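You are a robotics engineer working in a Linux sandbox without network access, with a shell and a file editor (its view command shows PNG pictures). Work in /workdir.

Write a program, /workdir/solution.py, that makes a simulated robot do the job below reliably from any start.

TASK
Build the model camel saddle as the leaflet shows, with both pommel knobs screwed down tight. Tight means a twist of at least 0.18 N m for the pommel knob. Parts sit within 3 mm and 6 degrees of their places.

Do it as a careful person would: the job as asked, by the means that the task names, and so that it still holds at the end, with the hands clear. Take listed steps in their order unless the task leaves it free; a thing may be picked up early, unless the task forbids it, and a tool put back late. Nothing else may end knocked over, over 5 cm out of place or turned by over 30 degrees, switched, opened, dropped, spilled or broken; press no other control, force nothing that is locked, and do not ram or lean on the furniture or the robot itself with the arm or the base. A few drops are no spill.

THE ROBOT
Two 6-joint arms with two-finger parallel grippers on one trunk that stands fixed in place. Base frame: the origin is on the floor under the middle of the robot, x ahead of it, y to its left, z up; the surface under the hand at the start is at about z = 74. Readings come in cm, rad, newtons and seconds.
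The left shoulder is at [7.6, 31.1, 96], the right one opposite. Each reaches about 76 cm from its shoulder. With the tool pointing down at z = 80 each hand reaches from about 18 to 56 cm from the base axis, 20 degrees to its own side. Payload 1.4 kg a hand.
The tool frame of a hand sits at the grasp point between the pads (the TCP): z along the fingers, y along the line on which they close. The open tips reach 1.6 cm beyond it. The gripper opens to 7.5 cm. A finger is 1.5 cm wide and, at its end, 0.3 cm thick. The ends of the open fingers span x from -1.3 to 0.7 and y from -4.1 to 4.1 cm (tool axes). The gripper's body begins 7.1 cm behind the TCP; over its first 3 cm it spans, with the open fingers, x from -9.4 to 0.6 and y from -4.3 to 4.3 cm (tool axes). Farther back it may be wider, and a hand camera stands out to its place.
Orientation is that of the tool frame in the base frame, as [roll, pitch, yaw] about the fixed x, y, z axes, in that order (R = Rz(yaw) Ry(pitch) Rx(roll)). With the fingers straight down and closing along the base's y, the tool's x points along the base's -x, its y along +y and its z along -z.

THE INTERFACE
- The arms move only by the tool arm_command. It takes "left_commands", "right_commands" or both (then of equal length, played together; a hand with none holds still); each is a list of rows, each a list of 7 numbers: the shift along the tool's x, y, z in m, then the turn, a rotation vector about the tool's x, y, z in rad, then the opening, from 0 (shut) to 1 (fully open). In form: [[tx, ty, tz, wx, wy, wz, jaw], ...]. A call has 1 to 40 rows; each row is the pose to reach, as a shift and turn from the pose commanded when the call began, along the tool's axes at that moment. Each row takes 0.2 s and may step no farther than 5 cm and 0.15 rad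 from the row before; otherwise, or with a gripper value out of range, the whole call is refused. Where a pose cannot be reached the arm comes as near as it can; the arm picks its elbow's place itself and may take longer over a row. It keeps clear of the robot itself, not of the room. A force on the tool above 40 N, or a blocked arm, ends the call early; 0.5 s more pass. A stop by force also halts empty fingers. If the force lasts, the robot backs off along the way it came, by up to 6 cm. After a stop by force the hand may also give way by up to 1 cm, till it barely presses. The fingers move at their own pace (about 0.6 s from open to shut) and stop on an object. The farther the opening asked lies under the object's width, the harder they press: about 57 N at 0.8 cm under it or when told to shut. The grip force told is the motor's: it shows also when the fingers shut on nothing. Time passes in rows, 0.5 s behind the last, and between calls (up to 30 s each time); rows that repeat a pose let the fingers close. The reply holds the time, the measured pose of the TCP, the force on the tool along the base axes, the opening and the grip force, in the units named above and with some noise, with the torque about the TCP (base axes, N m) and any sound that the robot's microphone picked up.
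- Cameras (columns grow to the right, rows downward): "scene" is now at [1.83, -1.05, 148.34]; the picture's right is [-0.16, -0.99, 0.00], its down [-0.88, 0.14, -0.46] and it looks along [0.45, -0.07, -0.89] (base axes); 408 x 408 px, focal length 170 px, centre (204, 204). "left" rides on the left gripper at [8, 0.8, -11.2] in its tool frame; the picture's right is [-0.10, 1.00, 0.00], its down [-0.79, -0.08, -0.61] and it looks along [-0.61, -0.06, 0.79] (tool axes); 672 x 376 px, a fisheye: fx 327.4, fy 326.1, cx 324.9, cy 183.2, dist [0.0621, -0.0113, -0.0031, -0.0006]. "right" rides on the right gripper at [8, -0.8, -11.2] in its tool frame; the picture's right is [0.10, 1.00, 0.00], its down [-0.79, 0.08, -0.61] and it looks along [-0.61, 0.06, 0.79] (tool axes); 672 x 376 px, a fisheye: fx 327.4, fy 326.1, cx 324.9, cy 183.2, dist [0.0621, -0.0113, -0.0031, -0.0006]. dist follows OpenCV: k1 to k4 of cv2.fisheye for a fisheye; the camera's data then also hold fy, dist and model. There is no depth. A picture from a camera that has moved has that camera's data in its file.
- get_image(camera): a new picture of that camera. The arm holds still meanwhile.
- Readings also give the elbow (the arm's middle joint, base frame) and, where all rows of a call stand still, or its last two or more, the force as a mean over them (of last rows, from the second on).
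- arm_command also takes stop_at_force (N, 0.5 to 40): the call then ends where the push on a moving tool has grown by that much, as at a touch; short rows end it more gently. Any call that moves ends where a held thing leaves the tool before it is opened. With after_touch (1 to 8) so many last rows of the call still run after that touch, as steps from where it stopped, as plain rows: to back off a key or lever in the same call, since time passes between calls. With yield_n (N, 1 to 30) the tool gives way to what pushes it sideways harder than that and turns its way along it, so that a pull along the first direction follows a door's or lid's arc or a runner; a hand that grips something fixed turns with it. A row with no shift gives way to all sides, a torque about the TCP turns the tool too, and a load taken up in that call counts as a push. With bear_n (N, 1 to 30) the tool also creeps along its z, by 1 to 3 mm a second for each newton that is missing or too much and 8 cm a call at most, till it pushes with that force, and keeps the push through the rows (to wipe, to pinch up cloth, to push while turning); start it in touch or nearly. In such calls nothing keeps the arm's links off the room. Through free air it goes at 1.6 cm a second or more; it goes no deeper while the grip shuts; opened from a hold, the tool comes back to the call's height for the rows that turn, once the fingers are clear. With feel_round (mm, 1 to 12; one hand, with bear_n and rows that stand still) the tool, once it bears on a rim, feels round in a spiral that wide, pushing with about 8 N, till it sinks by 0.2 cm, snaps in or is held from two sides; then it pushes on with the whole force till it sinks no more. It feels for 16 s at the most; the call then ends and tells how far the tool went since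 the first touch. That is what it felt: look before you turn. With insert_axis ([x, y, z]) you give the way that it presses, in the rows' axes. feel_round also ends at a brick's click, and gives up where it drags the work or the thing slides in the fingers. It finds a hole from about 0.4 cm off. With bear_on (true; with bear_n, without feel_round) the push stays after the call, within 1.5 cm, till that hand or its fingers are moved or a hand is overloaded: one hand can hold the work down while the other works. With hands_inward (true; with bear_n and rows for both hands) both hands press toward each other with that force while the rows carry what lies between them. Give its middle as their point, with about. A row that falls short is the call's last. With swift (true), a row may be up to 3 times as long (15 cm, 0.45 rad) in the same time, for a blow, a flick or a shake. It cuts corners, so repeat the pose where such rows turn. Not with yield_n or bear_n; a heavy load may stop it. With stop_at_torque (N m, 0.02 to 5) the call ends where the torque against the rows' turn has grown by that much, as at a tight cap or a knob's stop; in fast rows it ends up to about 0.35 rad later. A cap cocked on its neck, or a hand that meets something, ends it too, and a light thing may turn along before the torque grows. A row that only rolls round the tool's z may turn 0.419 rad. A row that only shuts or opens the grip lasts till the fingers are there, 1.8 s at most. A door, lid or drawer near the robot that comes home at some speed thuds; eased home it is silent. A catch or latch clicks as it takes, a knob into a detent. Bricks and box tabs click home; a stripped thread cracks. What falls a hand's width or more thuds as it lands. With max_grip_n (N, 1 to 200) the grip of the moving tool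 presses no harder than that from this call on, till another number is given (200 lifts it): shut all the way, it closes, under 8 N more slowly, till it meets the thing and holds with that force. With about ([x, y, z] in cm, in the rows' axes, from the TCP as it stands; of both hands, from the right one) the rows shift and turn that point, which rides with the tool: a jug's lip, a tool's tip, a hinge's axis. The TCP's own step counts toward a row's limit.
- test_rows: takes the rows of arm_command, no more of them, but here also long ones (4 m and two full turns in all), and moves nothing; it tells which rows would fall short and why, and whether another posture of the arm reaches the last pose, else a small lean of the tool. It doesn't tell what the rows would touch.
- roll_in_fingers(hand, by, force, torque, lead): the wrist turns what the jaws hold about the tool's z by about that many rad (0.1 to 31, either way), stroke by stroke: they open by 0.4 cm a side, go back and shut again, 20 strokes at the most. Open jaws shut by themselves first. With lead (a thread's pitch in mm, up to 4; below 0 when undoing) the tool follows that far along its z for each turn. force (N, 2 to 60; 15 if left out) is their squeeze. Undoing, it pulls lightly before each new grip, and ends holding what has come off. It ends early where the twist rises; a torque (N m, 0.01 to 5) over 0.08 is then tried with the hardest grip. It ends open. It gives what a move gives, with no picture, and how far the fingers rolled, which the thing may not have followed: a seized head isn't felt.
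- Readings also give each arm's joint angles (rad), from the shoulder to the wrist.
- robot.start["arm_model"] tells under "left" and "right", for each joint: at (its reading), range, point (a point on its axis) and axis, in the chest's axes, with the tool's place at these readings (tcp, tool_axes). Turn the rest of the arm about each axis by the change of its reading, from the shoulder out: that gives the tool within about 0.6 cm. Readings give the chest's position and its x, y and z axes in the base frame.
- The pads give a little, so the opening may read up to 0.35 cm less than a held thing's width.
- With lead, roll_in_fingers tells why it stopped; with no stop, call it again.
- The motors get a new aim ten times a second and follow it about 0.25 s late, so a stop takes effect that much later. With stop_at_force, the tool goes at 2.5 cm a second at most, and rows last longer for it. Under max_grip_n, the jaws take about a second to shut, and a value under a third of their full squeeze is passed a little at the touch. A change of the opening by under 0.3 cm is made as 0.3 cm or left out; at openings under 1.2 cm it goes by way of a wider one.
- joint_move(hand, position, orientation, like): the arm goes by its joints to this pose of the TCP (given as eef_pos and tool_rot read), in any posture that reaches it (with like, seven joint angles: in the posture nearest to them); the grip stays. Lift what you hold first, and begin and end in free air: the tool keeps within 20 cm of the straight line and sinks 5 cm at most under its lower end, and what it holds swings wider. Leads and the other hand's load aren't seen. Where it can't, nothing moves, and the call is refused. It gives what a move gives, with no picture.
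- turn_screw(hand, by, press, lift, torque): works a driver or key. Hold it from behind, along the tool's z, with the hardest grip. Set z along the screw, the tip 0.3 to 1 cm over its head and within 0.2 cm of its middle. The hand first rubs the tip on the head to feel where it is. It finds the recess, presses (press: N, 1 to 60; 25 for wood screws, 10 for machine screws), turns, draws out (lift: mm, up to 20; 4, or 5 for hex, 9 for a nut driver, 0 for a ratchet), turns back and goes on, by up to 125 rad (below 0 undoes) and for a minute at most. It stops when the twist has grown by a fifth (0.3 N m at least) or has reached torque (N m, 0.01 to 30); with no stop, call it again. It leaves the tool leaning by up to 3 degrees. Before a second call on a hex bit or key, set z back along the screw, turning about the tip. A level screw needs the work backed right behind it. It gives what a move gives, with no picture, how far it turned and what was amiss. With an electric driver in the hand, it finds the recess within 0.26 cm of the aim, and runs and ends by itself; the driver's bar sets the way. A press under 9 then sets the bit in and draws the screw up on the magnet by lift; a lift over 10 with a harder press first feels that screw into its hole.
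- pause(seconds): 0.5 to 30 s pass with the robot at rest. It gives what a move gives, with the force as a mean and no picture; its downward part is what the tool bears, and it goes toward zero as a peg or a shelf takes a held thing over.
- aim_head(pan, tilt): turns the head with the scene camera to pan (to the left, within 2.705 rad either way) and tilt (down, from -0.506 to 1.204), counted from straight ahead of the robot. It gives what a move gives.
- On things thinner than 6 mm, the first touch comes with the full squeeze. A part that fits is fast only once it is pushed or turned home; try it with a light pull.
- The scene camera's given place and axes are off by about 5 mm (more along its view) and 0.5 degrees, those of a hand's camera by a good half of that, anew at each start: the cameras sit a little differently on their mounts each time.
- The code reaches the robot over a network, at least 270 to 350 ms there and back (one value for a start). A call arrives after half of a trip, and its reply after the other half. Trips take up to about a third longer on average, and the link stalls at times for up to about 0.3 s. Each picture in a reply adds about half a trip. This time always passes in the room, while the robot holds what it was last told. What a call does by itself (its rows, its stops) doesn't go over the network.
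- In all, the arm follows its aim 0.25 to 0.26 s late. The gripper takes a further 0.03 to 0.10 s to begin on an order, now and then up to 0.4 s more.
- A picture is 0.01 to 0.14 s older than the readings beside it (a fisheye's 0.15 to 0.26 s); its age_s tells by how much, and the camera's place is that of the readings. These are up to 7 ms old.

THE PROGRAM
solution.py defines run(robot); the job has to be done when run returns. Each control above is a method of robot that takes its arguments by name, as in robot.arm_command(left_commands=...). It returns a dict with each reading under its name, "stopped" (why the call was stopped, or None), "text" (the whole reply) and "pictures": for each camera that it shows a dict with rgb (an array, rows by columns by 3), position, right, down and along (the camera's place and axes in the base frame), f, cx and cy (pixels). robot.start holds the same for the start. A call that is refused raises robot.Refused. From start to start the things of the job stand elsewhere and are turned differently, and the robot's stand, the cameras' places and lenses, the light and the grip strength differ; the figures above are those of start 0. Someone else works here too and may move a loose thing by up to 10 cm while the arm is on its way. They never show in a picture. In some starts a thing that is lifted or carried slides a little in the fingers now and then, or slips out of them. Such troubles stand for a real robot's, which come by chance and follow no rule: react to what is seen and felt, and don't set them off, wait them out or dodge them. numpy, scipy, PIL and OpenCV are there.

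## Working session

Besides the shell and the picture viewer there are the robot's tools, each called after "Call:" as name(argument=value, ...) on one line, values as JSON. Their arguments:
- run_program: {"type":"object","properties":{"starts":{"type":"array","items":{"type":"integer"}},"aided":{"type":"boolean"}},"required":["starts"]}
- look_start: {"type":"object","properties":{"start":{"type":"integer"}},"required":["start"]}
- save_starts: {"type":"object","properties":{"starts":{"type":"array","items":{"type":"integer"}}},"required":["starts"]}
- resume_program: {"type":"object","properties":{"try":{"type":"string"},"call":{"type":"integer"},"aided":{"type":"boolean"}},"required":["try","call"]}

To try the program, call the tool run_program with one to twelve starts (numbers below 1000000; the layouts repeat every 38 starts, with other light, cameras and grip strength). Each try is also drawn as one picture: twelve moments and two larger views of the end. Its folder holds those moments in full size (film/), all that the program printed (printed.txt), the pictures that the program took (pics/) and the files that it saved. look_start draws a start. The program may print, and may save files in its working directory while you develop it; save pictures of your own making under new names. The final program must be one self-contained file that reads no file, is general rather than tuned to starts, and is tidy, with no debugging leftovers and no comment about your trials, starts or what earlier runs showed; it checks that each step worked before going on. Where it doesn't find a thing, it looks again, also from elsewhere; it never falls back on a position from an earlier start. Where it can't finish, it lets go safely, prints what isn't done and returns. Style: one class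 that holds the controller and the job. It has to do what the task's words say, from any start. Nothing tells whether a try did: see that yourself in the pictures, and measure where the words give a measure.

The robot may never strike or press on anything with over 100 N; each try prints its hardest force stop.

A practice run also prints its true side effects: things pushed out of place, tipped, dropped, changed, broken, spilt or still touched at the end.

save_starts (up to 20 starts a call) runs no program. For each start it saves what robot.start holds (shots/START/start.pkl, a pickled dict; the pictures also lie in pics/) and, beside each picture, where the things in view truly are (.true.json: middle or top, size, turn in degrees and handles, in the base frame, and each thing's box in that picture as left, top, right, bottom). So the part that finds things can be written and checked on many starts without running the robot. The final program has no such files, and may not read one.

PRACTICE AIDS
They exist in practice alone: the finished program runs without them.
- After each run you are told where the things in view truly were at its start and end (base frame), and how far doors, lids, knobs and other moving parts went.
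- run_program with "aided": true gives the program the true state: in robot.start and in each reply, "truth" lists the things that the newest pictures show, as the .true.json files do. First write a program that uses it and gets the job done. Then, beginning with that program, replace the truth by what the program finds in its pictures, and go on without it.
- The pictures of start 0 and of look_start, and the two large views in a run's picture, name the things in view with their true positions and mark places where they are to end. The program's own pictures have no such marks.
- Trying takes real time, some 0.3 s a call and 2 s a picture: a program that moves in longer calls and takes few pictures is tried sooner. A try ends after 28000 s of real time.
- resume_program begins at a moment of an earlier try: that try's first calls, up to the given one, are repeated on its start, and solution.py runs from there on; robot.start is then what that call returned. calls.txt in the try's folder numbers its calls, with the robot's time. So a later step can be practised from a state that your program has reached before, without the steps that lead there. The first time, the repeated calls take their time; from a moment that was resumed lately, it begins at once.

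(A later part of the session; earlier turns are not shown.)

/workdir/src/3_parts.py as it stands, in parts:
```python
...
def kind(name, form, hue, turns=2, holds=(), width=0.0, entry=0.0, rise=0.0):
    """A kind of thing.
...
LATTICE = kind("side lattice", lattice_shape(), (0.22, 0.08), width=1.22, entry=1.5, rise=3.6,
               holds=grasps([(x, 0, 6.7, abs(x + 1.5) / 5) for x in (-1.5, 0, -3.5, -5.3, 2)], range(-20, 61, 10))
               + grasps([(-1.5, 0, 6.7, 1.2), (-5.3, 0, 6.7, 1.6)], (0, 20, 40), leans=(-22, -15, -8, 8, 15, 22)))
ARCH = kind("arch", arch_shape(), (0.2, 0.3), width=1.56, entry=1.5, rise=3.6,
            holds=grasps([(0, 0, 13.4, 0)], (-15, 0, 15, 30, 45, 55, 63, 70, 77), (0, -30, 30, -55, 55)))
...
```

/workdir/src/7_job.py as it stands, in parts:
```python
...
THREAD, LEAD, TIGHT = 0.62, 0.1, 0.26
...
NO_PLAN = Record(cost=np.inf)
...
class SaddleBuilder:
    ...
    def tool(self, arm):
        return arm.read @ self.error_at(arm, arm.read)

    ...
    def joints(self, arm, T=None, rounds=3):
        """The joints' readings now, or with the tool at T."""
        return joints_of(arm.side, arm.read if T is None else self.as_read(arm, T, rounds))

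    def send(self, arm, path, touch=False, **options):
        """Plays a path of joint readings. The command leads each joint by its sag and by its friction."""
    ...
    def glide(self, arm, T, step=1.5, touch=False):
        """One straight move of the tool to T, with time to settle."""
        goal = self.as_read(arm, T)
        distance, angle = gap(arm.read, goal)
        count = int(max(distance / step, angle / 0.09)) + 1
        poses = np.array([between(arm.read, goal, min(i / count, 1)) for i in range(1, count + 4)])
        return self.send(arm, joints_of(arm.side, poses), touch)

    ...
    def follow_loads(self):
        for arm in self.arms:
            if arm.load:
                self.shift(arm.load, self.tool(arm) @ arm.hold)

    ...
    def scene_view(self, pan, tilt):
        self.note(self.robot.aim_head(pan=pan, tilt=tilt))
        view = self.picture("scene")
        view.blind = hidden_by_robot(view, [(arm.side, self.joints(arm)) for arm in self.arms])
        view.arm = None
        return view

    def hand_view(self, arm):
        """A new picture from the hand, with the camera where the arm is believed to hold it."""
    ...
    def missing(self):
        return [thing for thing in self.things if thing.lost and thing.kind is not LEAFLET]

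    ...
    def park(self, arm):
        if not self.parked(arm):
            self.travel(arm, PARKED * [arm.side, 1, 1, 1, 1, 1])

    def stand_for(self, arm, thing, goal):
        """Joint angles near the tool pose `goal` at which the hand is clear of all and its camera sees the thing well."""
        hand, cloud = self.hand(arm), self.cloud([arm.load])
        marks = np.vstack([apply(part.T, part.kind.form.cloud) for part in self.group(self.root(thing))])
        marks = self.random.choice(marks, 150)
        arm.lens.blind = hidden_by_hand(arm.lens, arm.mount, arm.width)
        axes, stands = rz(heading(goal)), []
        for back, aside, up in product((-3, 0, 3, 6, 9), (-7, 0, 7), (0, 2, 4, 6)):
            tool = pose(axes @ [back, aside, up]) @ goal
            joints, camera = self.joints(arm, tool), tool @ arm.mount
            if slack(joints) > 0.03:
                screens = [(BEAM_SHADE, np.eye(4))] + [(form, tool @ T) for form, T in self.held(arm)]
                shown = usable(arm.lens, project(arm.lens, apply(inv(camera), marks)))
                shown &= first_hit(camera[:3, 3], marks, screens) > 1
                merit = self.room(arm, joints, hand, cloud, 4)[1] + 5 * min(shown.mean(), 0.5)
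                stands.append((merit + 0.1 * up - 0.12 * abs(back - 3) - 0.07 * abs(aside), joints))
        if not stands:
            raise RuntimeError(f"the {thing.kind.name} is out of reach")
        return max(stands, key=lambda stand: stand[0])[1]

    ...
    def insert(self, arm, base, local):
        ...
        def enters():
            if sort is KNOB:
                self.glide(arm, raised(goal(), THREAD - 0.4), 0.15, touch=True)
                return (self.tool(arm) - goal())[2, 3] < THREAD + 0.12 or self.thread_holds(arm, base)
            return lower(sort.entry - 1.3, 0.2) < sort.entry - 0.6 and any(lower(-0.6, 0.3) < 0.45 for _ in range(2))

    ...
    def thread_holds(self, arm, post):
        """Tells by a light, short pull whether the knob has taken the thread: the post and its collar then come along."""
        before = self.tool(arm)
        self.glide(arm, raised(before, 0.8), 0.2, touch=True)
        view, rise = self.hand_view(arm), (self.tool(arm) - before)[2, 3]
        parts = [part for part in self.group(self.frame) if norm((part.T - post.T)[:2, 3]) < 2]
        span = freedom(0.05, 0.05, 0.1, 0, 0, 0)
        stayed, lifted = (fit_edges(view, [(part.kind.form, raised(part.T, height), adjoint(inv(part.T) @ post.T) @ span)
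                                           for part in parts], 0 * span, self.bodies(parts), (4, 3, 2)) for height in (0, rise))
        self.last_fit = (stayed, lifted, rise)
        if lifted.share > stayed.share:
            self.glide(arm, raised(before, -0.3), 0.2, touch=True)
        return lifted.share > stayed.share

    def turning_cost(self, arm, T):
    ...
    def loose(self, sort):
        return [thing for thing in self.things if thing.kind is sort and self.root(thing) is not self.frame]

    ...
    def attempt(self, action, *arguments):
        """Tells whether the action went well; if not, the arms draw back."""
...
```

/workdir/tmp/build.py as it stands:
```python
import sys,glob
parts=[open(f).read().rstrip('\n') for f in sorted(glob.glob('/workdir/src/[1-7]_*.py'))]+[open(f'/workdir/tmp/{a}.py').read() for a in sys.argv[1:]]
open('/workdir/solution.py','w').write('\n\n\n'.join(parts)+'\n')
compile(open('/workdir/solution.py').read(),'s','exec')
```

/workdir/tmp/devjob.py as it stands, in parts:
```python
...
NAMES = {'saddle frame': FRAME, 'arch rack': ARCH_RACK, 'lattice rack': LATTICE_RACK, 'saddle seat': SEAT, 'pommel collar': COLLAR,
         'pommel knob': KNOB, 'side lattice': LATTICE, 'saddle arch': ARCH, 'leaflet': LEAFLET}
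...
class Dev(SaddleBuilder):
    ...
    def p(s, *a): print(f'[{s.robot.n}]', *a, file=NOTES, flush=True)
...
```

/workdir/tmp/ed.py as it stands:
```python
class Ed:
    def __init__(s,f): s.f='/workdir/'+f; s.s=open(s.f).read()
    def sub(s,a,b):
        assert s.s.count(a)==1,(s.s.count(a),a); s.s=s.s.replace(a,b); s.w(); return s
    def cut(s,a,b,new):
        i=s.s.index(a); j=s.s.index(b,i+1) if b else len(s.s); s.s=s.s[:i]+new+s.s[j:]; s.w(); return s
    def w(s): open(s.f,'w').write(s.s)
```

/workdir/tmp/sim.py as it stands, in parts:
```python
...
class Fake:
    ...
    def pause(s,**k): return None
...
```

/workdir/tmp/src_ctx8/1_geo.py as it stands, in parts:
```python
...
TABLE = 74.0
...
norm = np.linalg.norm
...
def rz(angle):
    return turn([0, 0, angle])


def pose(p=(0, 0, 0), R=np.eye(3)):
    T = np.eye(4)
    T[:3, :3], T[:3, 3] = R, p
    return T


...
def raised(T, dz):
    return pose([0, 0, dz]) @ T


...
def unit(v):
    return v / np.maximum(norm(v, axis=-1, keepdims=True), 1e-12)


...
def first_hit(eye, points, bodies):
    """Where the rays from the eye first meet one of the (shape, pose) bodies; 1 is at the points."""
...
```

```bash
cd /workdir && cat > tmp/e1.py <<'E'
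exec(open('tmp/ed.py').read())
Ed('src/7_job.py').sub('< THREAD + 0.12 or','< THREAD + 0.3 or').sub('''        self.glide(arm, raised(before, 0.8), 0.2, touch=True)
        view, rise''','''        for height in (0.8, 1.1):
            if (self.tool(arm) - before)[2, 3] < 0.55:
                self.glide(arm, raised(before, height), 0.2, touch=True)
        view, rise''').sub('''        if lifted.share > stayed.share:
            self.glide(arm, raised(before, -0.3), 0.2, touch=True)
        return lifted.share > stayed.share
''','''        holds = lifted.share > stayed.share - 0.04
        if holds:
            self.glide(arm, raised(before, -0.3), 0.2, touch=True)
        return holds
''').sub('''                shown &= first_hit(camera[:3, 3], marks, screens) > 1
''','''                shown &= (first_hit(camera[:3, 3], marks, screens) > 1) & (unit(camera[:3, 3] - marks)[:, 2] < 0.975)
''')
E
python3 tmp/e1.py; cat tmp/v2.py; cat > tmp/drop.py <<'E'
class Drop(Dev):
    def build(s):
        while s.missing(): s.attempt(s.survey)
        for t in [t for t in s.things if t.kind.round] + s.loose(LATTICE)[:1] + s.loose(ARCH)[:1]:
            for k in range(3 if t.kind.round else 1):
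                plan = s.plan(t, t.T, t.T)
                if plan is NO_PLAN or not s.attempt(s.pick, plan): s.attempt(s.survey); continue
                a = plan.arm; T = s.tool(a); d = rz(s.random.uniform(0, 7) + s.robot.n) @ [1.2, 0, .4]
                s.send(a, s.joints(a, np.array([pose(d * i) @ T for i in (1, 2)])))
                a.jaw = 1; s.follow_loads(); a.load = None
                s.send(a, s.joints(a, np.array([pose(d * i) @ T for i in (3, 4, 5, 5)])))
                s.robot.pause(seconds=4); s.attempt(s.retreat, a); s.hand_view(a); tr = s.robot.truth; s.park(a); s.scene_view(0, .95)
                c = min([x for x in tr + s.robot.truth if NAMES.get(x['name']) is t.kind], key=lambda x: norm(x['centre'][:2] - t.T[:2, 3]) - 9 * (x['tilt'] > 3 and not t.kind.round))
                s.p('DROP', t.kind.name, t.T[:3, 3], c['centre'], c['tilt'], c['foot_top_z'])
                t.T = pose([*c['centre'][:2], TABLE]); t.doubt = 1
                if c['tilt'] > 5 or norm(t.T[:2, 3] - T[:2, 3]) > 15: break
        pickle.dump(s.log, open('log.pkl', 'wb'))
def run(robot): Drop(robot).build()
E
python3 tmp/build.py devjob drop
```

```text
VERBOSE = 2
```

Call:
run_program(starts=[456,467,472], aided=true)

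```text
start 456: the program ran to its end; ended at 509 s after 263 calls; force stops 0; side effects: none; picture: runs/032_start456/film.png
truly, at the start (base frame, cm): saddle frame middle [40.3, 3.3, 75.2], turned 144.0 degrees; saddle arch middle [46.4, 27.6, 83.3], turned -88.0 degrees; side lattice middle [48.1, -23.7, 78.7], turned -93.0 degrees; pommel collar middle [31.1, 32.3, 75.5], turned 114.0 degrees; saddle arch middle [46.6, 21.2, 83.3], turned -88.0 degrees; side lattice middle [54.1, -24.0, 78.7], turned -93.0 degrees; saddle seat middle [33.0, -35.6, 75.3], turned -131.0 degrees; pommel knob middle [61.1, -29.1, 75.5], turned 164.0 degrees; pommel knob middle [37.9, -17.0, 75.5], turned -143.0 degrees; arch rack middle [46.5, 24.4, 75.3], turned -88.0 degrees; lattice rack middle [51.1, -23.9, 75.3], turned -93.0 degrees
truly, at the end (base frame, cm): saddle frame middle [40.3, 3.3, 75.2], turned 144.0 degrees; saddle arch middle [46.6, 25.6, 83.3], turned -93.0 degrees; side lattice middle [47.6, -23.7, 78.8], turned -94.0 degrees; pommel collar middle [33.4, 34.1, 75.2], turned 127.0 degrees; saddle arch middle [42.2, 18.3, 84.0], turned -92.0 degrees; side lattice middle [49.8, -25.4, 79.9], turned -94.0 degrees; pommel collar middle [57.8, 24.6, 75.2], turned 108.0 degrees; saddle seat middle [33.0, -35.6, 75.3], turned -131.0 degrees; pommel knob middle [61.6, -28.3, 75.6], turned 155.0 degrees; pommel knob middle [41.5, -18.1, 75.6], turned -112.0 degrees
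trouble: the collar is not where it was

start 467: the program ran to its end; ended at 449 s after 227 calls; force stops 0; side effects: none; picture: runs/032_start467/film.png
truly, at the start (base frame, cm): saddle frame middle [34.2, 17.3, 75.2], turned -165.0 degrees; saddle arch middle [47.4, 39.7, 83.3], turned -87.0 degrees; side lattice middle [41.7, -14.4, 78.7], turned -90.0 degrees; pommel collar middle [28.2, 31.4, 75.5], turned 44.0 degrees; saddle arch middle [47.7, 33.3, 83.3], turned -87.0 degrees; side lattice middle [47.7, -14.4, 78.7], turned -90.0 degrees; pommel collar middle [54.9, 18.7, 75.5], turned 170.0 degrees; saddle seat middle [34.1, -35.6, 75.3], turned -114.0 degrees; pommel knob middle [31.9, -9.3, 75.5], turned -172.0 degrees; pommel knob middle [45.9, 1.9, 75.5], turned -98.0 degrees; arch rack middle [47.5, 36.5, 75.3], turned -87.0 degrees; lattice rack middle [44.7, -14.4, 75.3], turned -90.0 degrees; leaflet middle [69.8, 6.6, 87.3], turned -94.0 degrees
truly, at the end (base frame, cm): saddle frame middle [34.2, 17.3, 75.2], turned -165.0 degrees; saddle arch middle [47.4, 39.7, 83.3], turned -87.0 degrees; side lattice middle [41.9, -14.3, 78.8], turned -91.0 degrees; pommel collar middle [31.7, 34.0, 75.2], turned 96.0 degrees; saddle arch middle [43.6, 32.3, 84.0], turned -88.0 degrees; side lattice middle [54.5, -13.4, 74.6], turned -89.0 degrees; pommel collar middle [50.8, 17.3, 75.2], turned -106.0 degrees; saddle seat middle [34.1, -35.6, 75.3], turned -114.0 degrees; pommel knob middle [37.8, -9.1, 75.5], turned -10.0 degrees; pommel knob middle [41.2, 7.0, 75.5], turned -34.0 degrees; arch rack middle [47.5, 36.5, 75.3], turned -87.0 degrees
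trouble: the knob is not where it was

start 472: the program crashed; ended at 220 s after 109 calls; force stops 0; side effects: none; picture: runs/032_start472/film.png
truly, at the start (base frame, cm): saddle frame middle [40.1, 10.2, 75.2], turned -10.0 degrees; saddle arch middle [44.9, 41.5, 83.3], turned -74.0 degrees; side lattice middle [47.1, -17.2, 78.7], turned -87.0 degrees; pommel collar middle [31.9, 45.3, 75.5], turned -70.0 degrees; saddle arch middle [46.6, 35.3, 83.3], turned -74.0 degrees; side lattice middle [53.1, -16.9, 78.7], turned -87.0 degrees; pommel collar middle [51.1, 25.4, 75.5], turned -160.0 degrees; saddle seat middle [33.3, -24.1, 75.3], turned 127.0 degrees; pommel knob middle [56.2, -31.2, 75.5], turned 27.0 degrees; pommel knob middle [40.8, -3.3, 75.5], turned -166.0 degrees; arch rack middle [45.8, 38.4, 75.3], turned -74.0 degrees; lattice rack middle [50.1, -17.1, 75.3], turned -87.0 degrees
truly, at the end (base frame, cm): saddle frame middle [40.1, 10.2, 75.2], turned -10.0 degrees; saddle arch middle [44.9, 41.5, 83.3], turned -74.0 degrees; side lattice middle [47.1, -17.2, 78.7], turned -87.0 degrees; saddle arch middle [46.6, 35.3, 83.3], turned -74.0 degrees; side lattice middle [53.1, -16.9, 78.7], turned -87.0 degrees; pommel collar middle [52.6, 27.2, 75.5], turned -163.0 degrees; saddle seat middle [33.3, -24.1, 75.3], turned 127.0 degrees; pommel knob middle [59.4, -29.1, 75.6], turned 57.0 degrees; pommel knob middle [36.5, 1.0, 75.5], turned -123.0 degrees; arch rack middle [45.8, 38.4, 75.3], turned -74.0 degrees; leaflet middle [69.4, 4.2, 87.3], turned -97.0 degrees; clay pot middle [76.0, 62.0, 78.6], turned -90.0 degrees
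Traceback (most recent call last):
  File "solution.py", line 2132, in run
    def run(robot): Drop(robot).build()
                    ~~~~~~~~~~~~~~~~~^^
  File "solution.py", line 2126, in build
    s.robot.pause(seconds=4); s.attempt(s.retreat, a); s.hand_view(a); tr = s.robot.truth; s.park(a); s.scene_view(0, .95)
                                                                                           ~~~~~~^^^
  File "solution.py", line 1430, in park
    self.travel(arm, PARKED * [arm.side, 1, 1, 1, 1, 1])
    ~~~~~~~~~~~^^^^^^^^^^^^^^^^^^^^^^^^^^^^^^^^^^^^^^^^^
  File "solution.py", line 1423, in travel
    raise RuntimeError("there is no free way for the arm")
RuntimeError: there is no free way for the arm
```

```bash
cd /workdir && grep -h DROP runs/032_*/notes.txt
```

```text
[76] DROP knob [ 63.14 -27.83  78.01] [61.6, -28.3, 75.6] 72 [73.5, 77.7]
[106] DROP knob [ 40.08 -18.03  78.2 ] [41.5, -18.1, 75.6] 72 [72.8, 78.3]
[133] DROP collar [32.63 31.09 77.8 ] [32.7, 31.5, 75.5] 0 [74.0, 77.0]
[162] DROP collar [30.35 32.64 78.05] [33.4, 34.1, 75.2] 90 [73.8, 76.6]
[205] DROP collar [60.57 25.81 78.59] [57.8, 24.6, 75.2] 90 [73.6, 76.7]
[235] DROP side lattice [ 52.03 -24.09  78.89] [49.8, -25.4, 79.9] 31 [76.4, 83.4]
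[263] DROP arch [44.11 18.63 78.77] [42.2, 18.3, 84.0] 8 [74.8, 93.2]
[91] DROP knob [37.3   5.56 78.28] [41.2, 7.0, 75.5] 180 [74.0, 77.1]
[119] DROP knob [34.69 -8.84 78.43] [37.8, -9.1, 75.5] 180 [74.0, 77.1]
[148] DROP collar [52.93 16.8  77.8 ] [50.8, 17.3, 75.2] 90 [73.9, 76.4]
[176] DROP collar [28.56 33.56 78.01] [31.7, 34.0, 75.2] 90 [73.6, 76.8]
[201] DROP side lattice [ 49.88 -13.26  78.76] [54.5, -13.4, 74.6] 90 [74.0, 75.3]
[227] DROP arch [45.   32.24 78.84] [43.6, 32.3, 84.0] 8 [74.8, 93.2]
[59] DROP knob [ 58.16 -29.23  78.6 ] [59.4, -29.1, 75.6] 72 [73.0, 78.1]
[87] DROP knob [39.18 -1.99 77.86] [36.5, 1.0, 75.5] 180 [74.0, 77.1]
```

```bash
cd /workdir && wc -l src/*.py tmp/devjob.py && grep -n "    def \|^def \|^class " src/7_job.py
```

```text
   219 src/1_geo.py
   124 src/2_arm.py
   108 src/3_parts.py
   146 src/4_cam.py
   118 src/5_fit.py
   136 src/6_find.py
  1126 src/7_job.py
   122 tmp/devjob.py
  2099 total
25:def cost_of(option):
29:def regrip_cost(sort):
34:def apart(sites, site):
39:class SaddleBuilder:
42:    def __init__(self, robot):
66:    def note(self, reply):
73:    def error_terms(self, arm, joints):
77:    def error_at(self, arm, read):
84:    def tool(self, arm):
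87:    def as_read(self, arm, T, rounds=3):
94:    def joints(self, arm, T=None, rounds=3):
98:    def send(self, arm, path, touch=False, **options):
118:    def glide(self, arm, T, step=1.5, touch=False):
126:    def move(self, arm, T, step=1.5):
137:    def set_jaw(self, arm, width, squeeze=FIRM):
143:    def add(self, sort, base=None, local=np.eye(4)):
149:    def group(self, thing):
153:    def root(self, thing):
156:    def standing(self):
162:    def shift(self, thing, T):
167:    def follow_loads(self):
172:    def bodies(self, without=()):
178:    def held(self, arm):
182:    def hand(self, arm):
185:    def cloud(self, without=()):
192:    def picture(self, camera):
195:    def scene_view(self, pan, tilt):
202:    def hand_view(self, arm):
216:    def camera_span(self, arm):
222:    def match(self, view, things, search=0.0, least=0.0):
271:    def count_diamonds(self, view, seat):
279:    def look(self, arm, thing, search=0.0, strict=False):
296:    def measure_hold(self, view):
305:        def fitted(hold, slide=0.05, sink=0.11, sway=0.025, start=0.0):
329:    def spot(self, view, thing, radius):
348:    def vantages(self, arm):
359:    def in_sight(self, view, points):
366:    def overview(self, arms, points):
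379:    def calibrate(self, arm):
383:        def bare(view):
405:    def views(self):
435:    def missing(self):
438:    def survey(self):
459:    def reach_cost(self, arm, tools, rise, least=MIN_SLACK):
470:    def best_turn(self, arm, hand, tools, costs, rise, cloud, limit=np.inf, least=MIN_ROOM):
484:    def reach_costs(self, arm, sort, source, target, turns=slice(None)):
495:    def rough_cost(self, sort, source, target):
500:    def plan(self, thing, source, target):
521:    def routes(self, start, goal):
533:    def room(self, arm, joints, hand, cloud, enough):
540:    def room_now(self, arm):
543:    def travel(self, arm, goal):
552:        def free(joints, margin):
564:    def parked(self, arm):
567:    def park(self, arm):
571:    def stand_for(self, arm, thing, goal):
591:    def approach(self, arm, thing, goal):
609:    def come_down(self, arm, thing, goal, heights, within, lever=0.0):
630:    def reach_round(self, arm, thing, take):
637:    def shut_on(self, arm, thing, lean=0.0):
645:    def pick(self, plan, slot=None, errand=None):
660:    def let_go(self, arm, base, rise):
667:    def set_down(self, arm, target):
684:    def insert(self, arm, base, local):
689:        def goal():
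692:        def lower(height, step):
698:        def enters():
704:        def sticks():
731:    def check_seat(self, view, thing):
739:    def post_under(self, T):
742:    def reach_with_load(self, arm, target, rise):
750:    def deliver(self, arm):
767:    def free_spots(self, thing, near, room=4.0):
778:    def put_away(self, arm):
793:    def lay_down(self, arm):
801:    def sweeps(self, arm, T):
812:    def widest_sweep(self, arm, T):
818:    def thread_holds(self, arm, post):
835:    def turning_cost(self, arm, T):
840:    def stroke(self, arm, start, axis, idle, careful):
862:    def screw(self, arm, knob, take):
885:    def screw_on(self, knob):
896:    def free_slots(self, sort):
900:    def loose(self, sort):
904:    def in_thought(self):
911:    def ways(self, sort):
923:    def best_way(self, sort):
935:    def room_at(self, sites, thing):
940:    def movable(self):
943:    def moves_to_site(self):
954:    def rehearse(self, site, enough):
966:    def sites(self):
992:    def choose_site(self):
1005:    def detour(self, thing, target, least):
1019:    def draw_out(self, seat):
1033:    def fetch(self, sort):
1044:    def undone(self):
1049:    def work(self):
1075:    def retreat(self, arm):
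1094:    def attempt(self, action, *arguments):
1108:    def build(self):
1125:def run(robot):
```

```bash
cd /workdir && cat src/1_geo.py src/2_arm.py src/3_parts.py
```

```text
"""Builds the model camel saddle: lattices, arches, seat, collars and knobs on the frame.

Lengths are in cm, angles in rad, poses are 4 x 4 matrices in the base frame.
"""
from contextlib import contextmanager
from itertools import chain, islice, product
from types import SimpleNamespace as Record

import cv2
import numpy as np
from scipy.spatial import ConvexHull
from scipy.spatial.transform import Rotation

# ---------------------------------------------------------------- poses

TABLE = 74.0
BOTH = (-1, 1)
UP = np.array([0.0, 0.0, 1.0])
DOWN = np.diag([-1.0, 1.0, -1.0])
inv = np.linalg.inv
norm = np.linalg.norm
rad = np.radians


def turn(vector):
    return cv2.Rodrigues(np.asarray(vector, float))[0]


def turn_vector(R):
    return Rotation.from_matrix(R).as_rotvec()


def rx(angle):
    return turn([angle, 0, 0])


def ry(angle):
    return turn([0, angle, 0])


def rz(angle):
    return turn([0, 0, angle])


def pose(p=(0, 0, 0), R=np.eye(3)):
    T = np.eye(4)
    T[:3, :3], T[:3, 3] = R, p
    return T


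def twist(v):
    """The pose reached by shifting and turning at once."""
    return pose(turn(v[3:] / 2) @ v[:3], turn(v[3:]))


def poses_of(shifts, turns):
    """Poses from arrays of shifts and turn vectors."""
    T = np.zeros(turns.shape[:-1] + (4, 4))
    T[..., :3, :3] = Rotation.from_rotvec(turns.reshape(-1, 3)).as_matrix().reshape(turns.shape + (3,))
    T[..., :3, 3], T[..., 3, 3] = shifts, 1
    return T


def untwist(T):
    return np.r_[T[:3, 3], turn_vector(T[:3, :3])]


def apply(T, points):
    return np.asarray(points, float) @ T[:3, :3].T + T[:3, 3]


def raised(T, dz):
    return pose([0, 0, dz]) @ T


def between(A, B, share):
    return pose(A[:3, 3] + share * (B[:3, 3] - A[:3, 3]),
                A[:3, :3] @ turn(share * turn_vector(A[:3, :3].T @ B[:3, :3])))


def gap(A, B):
    """The distance and the angle between two poses."""
    step = untwist(inv(A) @ B)
    return norm(step[:3]), norm(step[3:])


def heading(T):
    return np.arctan2(T[1, 0], T[0, 0])


def wrap(angle, period=2 * np.pi):
    return (angle + period / 2) % period - period / 2


def unit(v):
    return v / np.maximum(norm(v, axis=-1, keepdims=True), 1e-12)


def axes_across(v):
    return np.linalg.svd(v[None])[2][1:]


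# ---------------------------------------------------------------- shapes


def solid(points, sharp=rad(55)):
    """A convex solid; its edges carry the normals of their faces and a mark if they are sharp."""
    points = np.asarray(points, float)
    hull = ConvexHull(points)
    normals = hull.equations[:, :3]
    edges = []
    for i, neighbours in enumerate(hull.neighbors):
        for k, j in enumerate(neighbours):
            if j > i and normals[i] @ normals[j] < 0.9999:
                a, b = points[np.delete(hull.simplices[i], k)]
                edges.append((a, b, normals[i], normals[j], int(normals[i] @ normals[j] < np.cos(sharp))))
    corners = points[hull.vertices]
    middle = (corners.min(0) + corners.max(0)) / 2
    return Record(planes=np.unique(hull.equations.round(5), axis=0), edges=edges, corners=corners,
                  middle=middle, radius=norm(corners - middle, axis=1).max())


def box(middle, size, bevel=0.0):
    signs = np.array([[x, y, z] for x in (-1, 1) for y in (-1, 1) for z in (-1, 1)])
    half = np.array(size) / 2
    if not bevel:
        return solid(middle + signs * half)
    steps = np.vstack([np.eye(3), unit(1 - np.eye(3))])
    return solid(np.vstack([middle + signs * (half - bevel + bevel * step) for step in steps]))


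def ring(radius, z, middle=(0, 0), sides=20):
    angles = np.arange(sides) * 2 * np.pi / sides
    return np.c_[middle[0] + radius * np.cos(angles), middle[1] + radius * np.sin(angles), np.full(sides, z)]


def lathe(profile, sharp=rad(55)):
    return solid(np.vstack([ring(radius, z) for radius, z in profile]), sharp)


def rod(a, b, radius):
    a, b = np.array(a, float), np.array(b, float)
    rim = ring(radius, 0, sides=8)[:, :2] @ axes_across(b - a)
    return solid(np.vstack([a + rim, b + rim]), np.pi)


def rim_of_hole(loop):
    """The edges round a dark opening in an upward face; the loop runs anticlockwise."""
    loop = np.asarray(loop, float)
    return [(a, b, UP, unit(np.cross(UP, b - a)), 2) for a, b in zip(loop, np.roll(loop, -1, 0))]


def rectangle(x, y, z, length, width):
    return [(x + i * length / 2, y + j * width / 2, z) for i, j in ((-1, -1), (1, -1), (1, 1), (-1, 1))]


def depth_in(piece, points):
    """How far the points lie inside the solid; outside it, minus their distance or less."""
    return -(points @ piece.planes[:, :3].T + piece.planes[:, 3]).max(-1)


def cloud_of(solids, spacing):
    """Points on the surfaces of the solids."""
    points = []
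    for piece in solids:
        axes = [np.linspace(a, b, int((b - a) / spacing) + 2)
                for a, b in zip(piece.corners.min(0), piece.corners.max(0))]
        grid = np.stack(np.meshgrid(*axes), -1).reshape(-1, 3)
        depth = depth_in(piece, grid)
        points += [np.linspace(a, b, int(norm(b - a) / spacing) + 2) for a, b, *_ in piece.edges]
        points.append(grid[(depth > -0.05) & (depth < 0.7 * spacing)])
    points = np.vstack(points)
    return points[np.unique(np.rint(points / (0.6 * spacing)), axis=0, return_index=True)[1]]


def shape(solids, holes=(), hidden=(), spacing=0.3):
    """A rigid shape with points along its outer edges. Hidden solids only block the view and the way."""
    rows = []
    for a, b, n1, n2, kind in [edge for piece in solids for edge in piece.edges] + list(holes):
        length = norm(b - a)
        count = max(1, int(round(length / spacing)))
        if length > 0.12:
            for t in (np.arange(count) + 0.5) / count:
                rows.append(np.r_[a + t * (b - a), (b - a) / length, n1, n2, kind, length / count])
    rows = np.array(rows)
    P, N1, N2 = rows[:, :3], rows[:, 6:9], rows[:, 9:12]
    keep = np.ones(len(rows), bool)
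    for piece in solids:
        for n, m in ((N1, N2), (N2, N1)):
            inward = unit(m - n * (m * n).sum(1, keepdims=True))
            keep &= (depth_in(piece, P + 0.02 * n - 0.01 * inward) < 0.005) | (rows[:, 12] == 2)
    rows = rows[keep]
    solids = list(solids) + list(hidden)
    return Record(solids=solids, P=rows[:, :3], along=rows[:, 3:6], N1=rows[:, 6:9], N2=rows[:, 9:12],
                  kind=rows[:, 12].astype(int), length=rows[:, 13], cloud=cloud_of(solids, 2.5 * spacing),
                  hull=solid(np.vstack([piece.corners for piece in solids])), dark=True)


def first_hit(eye, points, bodies):
    """Where the rays from the eye first meet one of the (shape, pose) bodies; 1 is at the points."""
    hit = np.full(len(points), np.inf)
    for form, T in bodies:
        back = inv(T)
        origin = apply(back, eye)
        rays = apply(back, points) - origin
        units = unit(rays)
        for piece in form.solids:
            to = piece.middle - origin
            near = np.flatnonzero(to @ to - np.maximum(units @ to, 0) ** 2 < piece.radius ** 2)
            if len(near):
                slope = rays[near] @ piece.planes[:, :3].T
                slope[np.abs(slope) < 1e-9] = 1e-9
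                t = -(piece.planes[:, :3] @ origin + piece.planes[:, 3]) / slope
                enter = np.where(slope < 0, t, 0).max(1)
                leave = np.where(slope > 0, t, np.inf).min(1)
                hit[near] = np.minimum(hit[near], np.where(enter < leave, enter, np.inf))
    return hit


# ---------------------------------------------------------------- the arm

UPPER_ARM, FOREARM, CRANK, WRIST = 26.4, np.hypot(24.5, 6), np.arctan2(6, 24.5), 7.4
HAND = np.array([4.4, 0, 16.63])
LOWEST = np.array([-2.5, -1.536, 0.035, -1.536, -1.536, -2.059])
HIGHEST = np.array([2.5, 2.059, 3.054, 1.536, 1.536, 2.059])
FULL_OPENING = 7.5


def shoulder_of(side):
    return np.array([6.0, 30.0 * side, 96.0])


def links_of(side, joints):
    """The elbow, the two wrist joints and the tool's axes."""
    swing, lift, bend, nod, tilt, roll = joints
    angles = np.array([lift, lift + bend - CRANK, lift + bend + nod])
    lengths = np.array([UPPER_ARM, FOREARM, WRIST])
    out, up = 2 + np.cumsum(lengths * np.sin(angles)), np.cumsum(lengths * np.cos(angles))
    points = shoulder_of(side) + np.array([out * np.cos(swing), out * np.sin(swing), up]).T
    return points, rz(swing) @ ry(angles[2] - np.pi) @ rx(tilt) @ rz(roll) @ DOWN


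def tool_of(side, joints):
    points, R = links_of(side, joints)
    return pose(points[2] + R @ HAND, R)


def joints_of(side, T):
    """Joint angles for one or many tool poses; the elbow is straight where a pose is too far."""
    x, y, z = np.moveaxis(T[..., :3, 3] - T[..., :3, :3] @ HAND - shoulder_of(side), -1, 0)
    swing = np.arctan2(y, x)
    c, s = np.cos(swing)[..., None], np.sin(swing)[..., None]
    first, second, third = np.moveaxis(T[..., :3, :3] @ DOWN, -2, 0)
    first, second = c * first + s * second, c * second - s * first
    lean = np.arctan2(first[..., 2], third[..., 2])
    out, up = np.hypot(x, y) - 2 + WRIST * np.sin(lean), z + WRIST * np.cos(lean)
    elbow = np.arccos(np.clip((out ** 2 + up ** 2 - UPPER_ARM ** 2 - FOREARM ** 2) / (2 * UPPER_ARM * FOREARM), -1, 1))
    lift = np.arctan2(out, up) - np.arctan2(FOREARM * np.sin(elbow), UPPER_ARM + FOREARM * np.cos(elbow))
    return np.stack([swing, lift, elbow + CRANK, lean + np.pi - lift - elbow - CRANK,
                     -np.arcsin(np.clip(second[..., 2], -1, 1)), np.arctan2(second[..., 0], second[..., 1])], -1)


def slack(joints):
    """How far the joints are from their limits and the elbow from being stretched."""
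    return np.minimum(np.minimum(joints - LOWEST, HIGHEST - joints).min(-1), (joints[..., 2] - CRANK - 0.1) / 2)


def finger_shape():
    """One finger, its pad at y = 0."""
    levels = [[(x, y, z) for x in (front, back) for y in (0, thickness)] for z, front, back, thickness in
              ((1.53, 0.63, -0.61, 0.26), (-1.39, 0.82, -2.71, 0.63), (-5.0, 0.88, -5.02, 2.07))]
    form = shape([solid(levels[0] + levels[1], np.pi), solid(levels[1] + levels[2], np.pi)],
                 hidden=[box([-4.25, 1.1, -6.05], [10.3, 2.2, 2.1])], spacing=0.15)
    form.length[form.P[:, 2] < -4.3] = 0
    return form


FINGER = finger_shape()
PALM = box([-4.2, 0, -8.6], [10.8, 9.0, 3.2])
HAND_BODY = [PALM, box([-4.4, 0, -16], [7.4, 7.4, 12]),
             solid([(x, 2.3 * s, z) for s in BOTH
                    for x, z in ((10.6, -14), (10, -11.3), (7.2, -9.4), (-1, -10), (-1, -17))])]
BEAM_FRONT, BEAM_TOP = 16.1, 85.4
BEAM = shape([box([BEAM_FRONT - 4, 0, BEAM_TOP - 3], [8, 88, 6])]
             + [rod([6, 30 * s, 85], [6, 30 * s, 99], 6.5) for s in BOTH], spacing=0.5)
BEAM_SHADE = shape([box([BEAM_FRONT - 13.5, 0, BEAM_TOP - 2.5], [30, 88, 6])], spacing=5)
HAND_MARKS = np.array([[x, y * s, z] for s in BOTH for x, y, z in
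                       ((10.4, 2.3, -11.5), (0.9, 5.95, -5), (0.9, 5.95, -7.1), (-9.4, 5.95, -6), (0.65, 4, 1.5))])


def finger_poses(width):
    return [pose([0, s * width / 2, 0], np.diag([1, s, 1])) for s in BOTH]


def hand_solids(width, load=()):
    """The planes and corners of the hand's solids in the tool's axes; `load` lists the held (shape, pose)."""
    parts = [(piece, T) for piece in FINGER.solids for T in finger_poses(width)]
    parts += [(piece, np.eye(4)) for piece in HAND_BODY] + [(form.hull, T) for form, T in load]
    corners = [apply(T, piece.corners) for piece, T in parts]
    boxes = np.array([(points.min(0), points.max(0)) for points in corners])
    return Record(planes=[piece.planes @ inv(T) for piece, T in parts], corners=np.vstack(corners),
                  boxes=boxes, low=boxes[:, 0].min(0), high=boxes[:, 1].max(0))


def within(points, low, high):
    """The columns of `points` that lie between the bounds."""
    return points[:, ((points > low[:, None]) & (points < high[:, None])).all(0)]


def clearance(links, tool, hand, cloud, enough):
    """The arm's distance from the cloud and from the table, up to `enough`."""
    R, tip = tool[:3, :3], tool[:3, 3]
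    room = min(enough, (hand.corners @ R[2]).min() + tip[2] - TABLE + 0.3)
    local = within(R.T @ cloud.T - (tip @ R)[:, None], hand.low - room, hand.high + room)
    for planes, (low, high) in zip(hand.planes, hand.boxes):
        near = within(local, low - room, high + room)
        if near.size:
            room = min(room, (planes[:, :3] @ near + planes[:, 3:]).max(0).min())
    high = cloud[cloud[:, 2] > links[:, 2].min() - 5 - room]
    for a, b, radius in ((links[0], links[1], 5.0), (links[1], links[2], 4.2)):
        if len(high):
            along = np.clip((high - a) @ (b - a) / ((b - a) @ (b - a)), 0, 1)
            room = min(room, norm(high - a - along[:, None] * (b - a), axis=1).min() - radius)
    return room


def arm_cloud(side, joints, hand):
    """Points on an arm and its hand, for the other arm to keep away from."""
    links, R = links_of(side, joints)
    spine = np.vstack([np.linspace(links[0], links[1], 9), links[2]])
    skin = (spine[:, None] + 4.5 * np.vstack([np.eye(3), -np.eye(3)])).reshape(-1, 3)
    return np.vstack([skin] + [apply(tool_of(side, joints), np.stack(np.meshgrid(*np.linspace(low, high, 4).T), -1))
                               .reshape(-1, 3) for low, high in hand.boxes])


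def joint_path(side, corners, step, turn_step):
    """Joint angles along the straight ways between the corners, in steps of limited length and turn."""
    path = []
    for a, b in zip(corners, corners[1:]):
        poses = [tool_of(side, joints) for joints in np.linspace(a, b, 6)]
        gaps = np.array([gap(A, B) for A, B in zip(poses, poses[1:])]).max(0) * 5
        path += list(np.linspace(a, b, int(max(gaps[0] / step, gaps[1] / turn_step)) + 2)[1:])
    return path
# ---------------------------------------------------------------- the things

DIAMOND = 2.635


def frame_shape():
    rails = [box([0, 6 * s, 1.2], [24.98, 3.26, 2.4], 0.2) for s in BOTH]
    bars = [box([11 * s, 0, 0.7], [1.85, 10, 1.4], 0.15) for s in BOTH]
    mortises = [edge for i in BOTH for j in BOTH for x, length, width in ((8.8, 1.38, 1.8), (5.0, 1.74, 1.0))
                for edge in rim_of_hole(rectangle(i * x, j * 6.0, 2.4, length, width))]
    return shape(rails + bars, mortises)


def lattice_shape():
    bars = [box([0, 0, 6.69], [13.58, 1.28, 1.14]), box([0, 0, 1.9], [13.54, 1.28, 0.8])]
    sticks = [rod([3.05 * s - 2.42 * t, 0, 2.35], [3.05 * s + 2.42 * t, 0, 6.17], 0.31) for s in BOTH for t in BOTH]
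    return shape(bars + sticks, hidden=[box([5 * s, 0, 0.75], [1.6, 0.9, 1.5]) for s in BOTH])


def arch_shape():
    outlines = ([(4.84, 1.5), (7.16, 1.5), (7.16, 6.73), (4.84, 6.46), (4.84, 5.96)],
                [(4.84, 5.96), (7.16, 6.73), (2.6, 11.28), (0, 11.28), (0, 9.0)])
    legs = [solid([(0.865 * t, s * y, z) for y, z in outline for t in BOTH]) for outline in outlines for s in BOTH]
    post = [lathe([(0.78, 11.2), (0.78, 15.0)]), lathe([(0.3, 14.9), (0.3, 16.35), (0.18, 16.55)])]
    return shape(legs + post, hidden=[box([0, 6 * s, 0.75], [1.3, 1.75, 1.5]) for s in BOTH])


def seat_shape():
    half = [(10.78, 0), (10.78, 1.69), (9.78, 2.69), (8.8, 2.69), (7.8, 2.69), (6.8, 2.69), (6.8, 0)]
    outer = half + [(x, -y) for x, y in half[5:0:-1]]
    inner = ring(0.93, 0, (8.8, 0), 12)[:, :2]
    ends = [solid([(s * x, y, z) for x, y in (outer[k - 1], outer[k], inner[k - 1], inner[k]) for z in (0, 1.14)])
            for k in range(12) for s in BOTH]
    diamond = np.array([[1, 0, 0], [0, 0.92, 0], [-1, 0, 0], [0, -0.92, 0]])
    pattern = [edge for x in DIAMOND * np.arange(-2, 3) for loop in (0.71 * diamond, 1.29 * diamond[::-1])
               for edge in rim_of_hole(loop + [x, 0, 2.7])]
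    return shape(ends + [box([0, 0, 0.57], [13.6, 5.38, 1.14]), box([0, 0, 1.65], [13.03, 5.13, 2], 0.45)], pattern)


def grasps(spots, pitches, yaws=(0,), leans=(0,)):
    """(cost, tool on taking, tool when holding) in the thing's axes, for spots (x, y, z, cost) and angles in degrees.

    The pitch is forward, about the closing line. A lean is sideways: the thing follows it once it is lifted.
    """
    return [(spot[3] + abs(pitch) / 100 + (pitch / 50) ** 2 + abs(yaw) / 80 + abs(lean) / 10,
             *(pose(spot[:3], rx(rad(angle)) @ rz(rad(yaw)) @ ry(-rad(pitch)) @ DOWN) for angle in (lean, 0)))
            for spot, pitch, yaw, lean in product(spots, pitches, yaws, leans)]


def kind(name, form, hue, turns=2, holds=(), width=0.0, entry=0.0, rise=0.0):
    """A kind of thing.

    `hue`: how red and how yellow it is (None for white); `turns`: the count of its poses that look alike;
    `width`: the jaws' opening on it; `entry`: the depth of its fit; `rise`: the height it is fitted from.
    """
    opening = min(width + 2.4, FULL_OPENING)
    turns = np.array([pose(R=rz(2 * np.pi * i / turns)) for i in range(turns)])
    holds = sorted(holds, key=lambda hold: hold[0])
    takes, gives = (np.array([turns @ hold[i] for hold in holds]) for i in (1, 2))
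    return Record(name=name, form=form, hue=hue, turns=turns, round=len(turns) > 2, entry=entry, rise=rise,
                  costs=np.array([hold[0] for hold in holds]), takes=takes, gives=gives,
                  awkward=np.zeros(gives.shape[:2]), slots=[],
                  width=width, opening=opening, hand=hand_solids(opening))


FRAME = kind("frame", frame_shape(), (0.27, 0.09), width=3.2,
             holds=grasps([(x, 6 * s, 2.0, abs(x) / 8) for x in (0, -3, 3, -6) for s in BOTH], (-20, 0, 20, 35, 45)))
LATTICE = kind("side lattice", lattice_shape(), (0.22, 0.08), width=1.22, entry=1.5, rise=3.6,
               holds=grasps([(x, 0, 6.7, abs(x + 1.5) / 5) for x in (-1.5, 0, -3.5, -5.3, 2)], range(-20, 61, 10))
               + grasps([(-1.5, 0, 6.7, 1.2), (-5.3, 0, 6.7, 1.6)], (0, 20, 40), leans=(-22, -15, -8, 8, 15, 22)))
ARCH = kind("arch", arch_shape(), (0.2, 0.3), width=1.56, entry=1.5, rise=3.6,
            holds=grasps([(0, 0, 13.4, 0)], (-15, 0, 15, 30, 45, 55, 63, 70, 77), (0, -30, 30, -55, 55)))
SEAT = kind("seat", seat_shape(), (0.36, -0.04), width=5.3, entry=3.75, rise=6.3,
            holds=grasps([(x, 0, 1.95, abs(x + 3) / 5) for x in (-3, -4.8, -1, 1, 4)], range(-20, 51, 10)))
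ROUND_GRASPS = (grasps([(0, 0, 2.3, 0)], (-35, -20, 0, 15, 30, 45, 55)) + grasps([(0, 0, 3.1, 1)], (-20, 0))
                + grasps([(-0.8, 0, 3.0, 1)], (46, 49, 53, 58)))
COLLAR = kind("collar", shape([lathe([(1.05, 0), (1.14, 0.1), (1.16, 2.88), (1.06, 3.0)], np.pi)], spacing=0.2),
              (0.17, 0.47), turns=16, width=2.25, entry=2.5, rise=5.05, holds=ROUND_GRASPS)
KNOB = kind("knob", shape([lathe([(1.13, 0), (1.13, 1.63)]),
                           lathe([(1.55, 1.53), (1.67, 1.8), (1.67, 2.76), (0.99, 3.14)], rad(80))]),
            (0.2, 0.15), turns=16, width=3.3, entry=1.05, rise=3.2, holds=ROUND_GRASPS)
ARCH_RACK = kind("arch rack", shape([box([0, 0, 1.32], [11, 15.92, 2.64], 0.16)]), (0.07, -0.04))
LATTICE_RACK = kind("lattice rack", shape([box([0, 0, 1.28], [14.94, 9.96, 2.56])]), (0.07, -0.04))
LEAFLET = kind("leaflet", shape([solid([(21.05 * s, y + t, z) for s in BOTH for t in (0, 0.3)
                                        for y, z in ((-9.5, 0.5), (5.25, 26.55))])], spacing=0.7), None, turns=1)
LEAFLET.form.dark = False
UPRIGHT = KNOB.gives[0, 0]
HOOKS = np.array([half_turn @ pose([8.8 * i - 0.15, 3.85 * j, 1.9], DOWN)
                  for half_turn, i, j in product(SEAT.turns, BOTH, BOTH)])

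# Costs of fitting, by grasp and turn: a hand that is pitched far or faces outward looks over the frame.
SEAT.awkward += 50 * np.maximum(-SEAT.gives[..., 2, 0] - 0.2, 0) ** 2
ARCH.awkward += 6 * np.maximum(ARCH.gives[..., 0, 2] / ARCH.gives[..., 2, 2] - 0.3, 0)
ARCH.awkward[(ARCH.awkward > 1.3) | (ARCH.gives[..., 2, 2] > -0.5)] = np.inf
ARCH.awkward += 50 * np.maximum(ARCH.gives[..., 2, 2] + 0.85, 0) ** 2
# A camera that does not stand out beyond a lattice's end sees only its upper bar.
LATTICE.awkward += 0.4 * np.clip(9.3 - np.abs(LATTICE.gives[..., 0, :] @ [8, 0, -11.2, 1]), 0, 3)

# Where parts stand in the axes of what carries them.
RACKS = [(ARCH_RACK, ARCH, [pose([3.2 * s, 0, 1.1]) for s in BOTH]),
         (LATTICE_RACK, LATTICE, [pose([0, 3.0 * s, 1.1]) for s in BOTH])]
KNOB_SEAT = 16.4
LATTICE.slots = [pose([0, 6 * s, 0.9]) for s in BOTH]
ARCH.slots = [half_turn @ pose([-8.8, 0, 0.9]) for half_turn in ARCH.turns]
SEAT.slots = [pose([0, 0, 12.2])]
COLLAR.slots = [pose([8.8 * s, 0, 13.4]) for s in BOTH]
KNOB.slots = [pose([8.8 * s, 0, KNOB_SEAT]) for s in BOTH]
STEPS = (LATTICE, ARCH, SEAT, COLLAR, KNOB)
```

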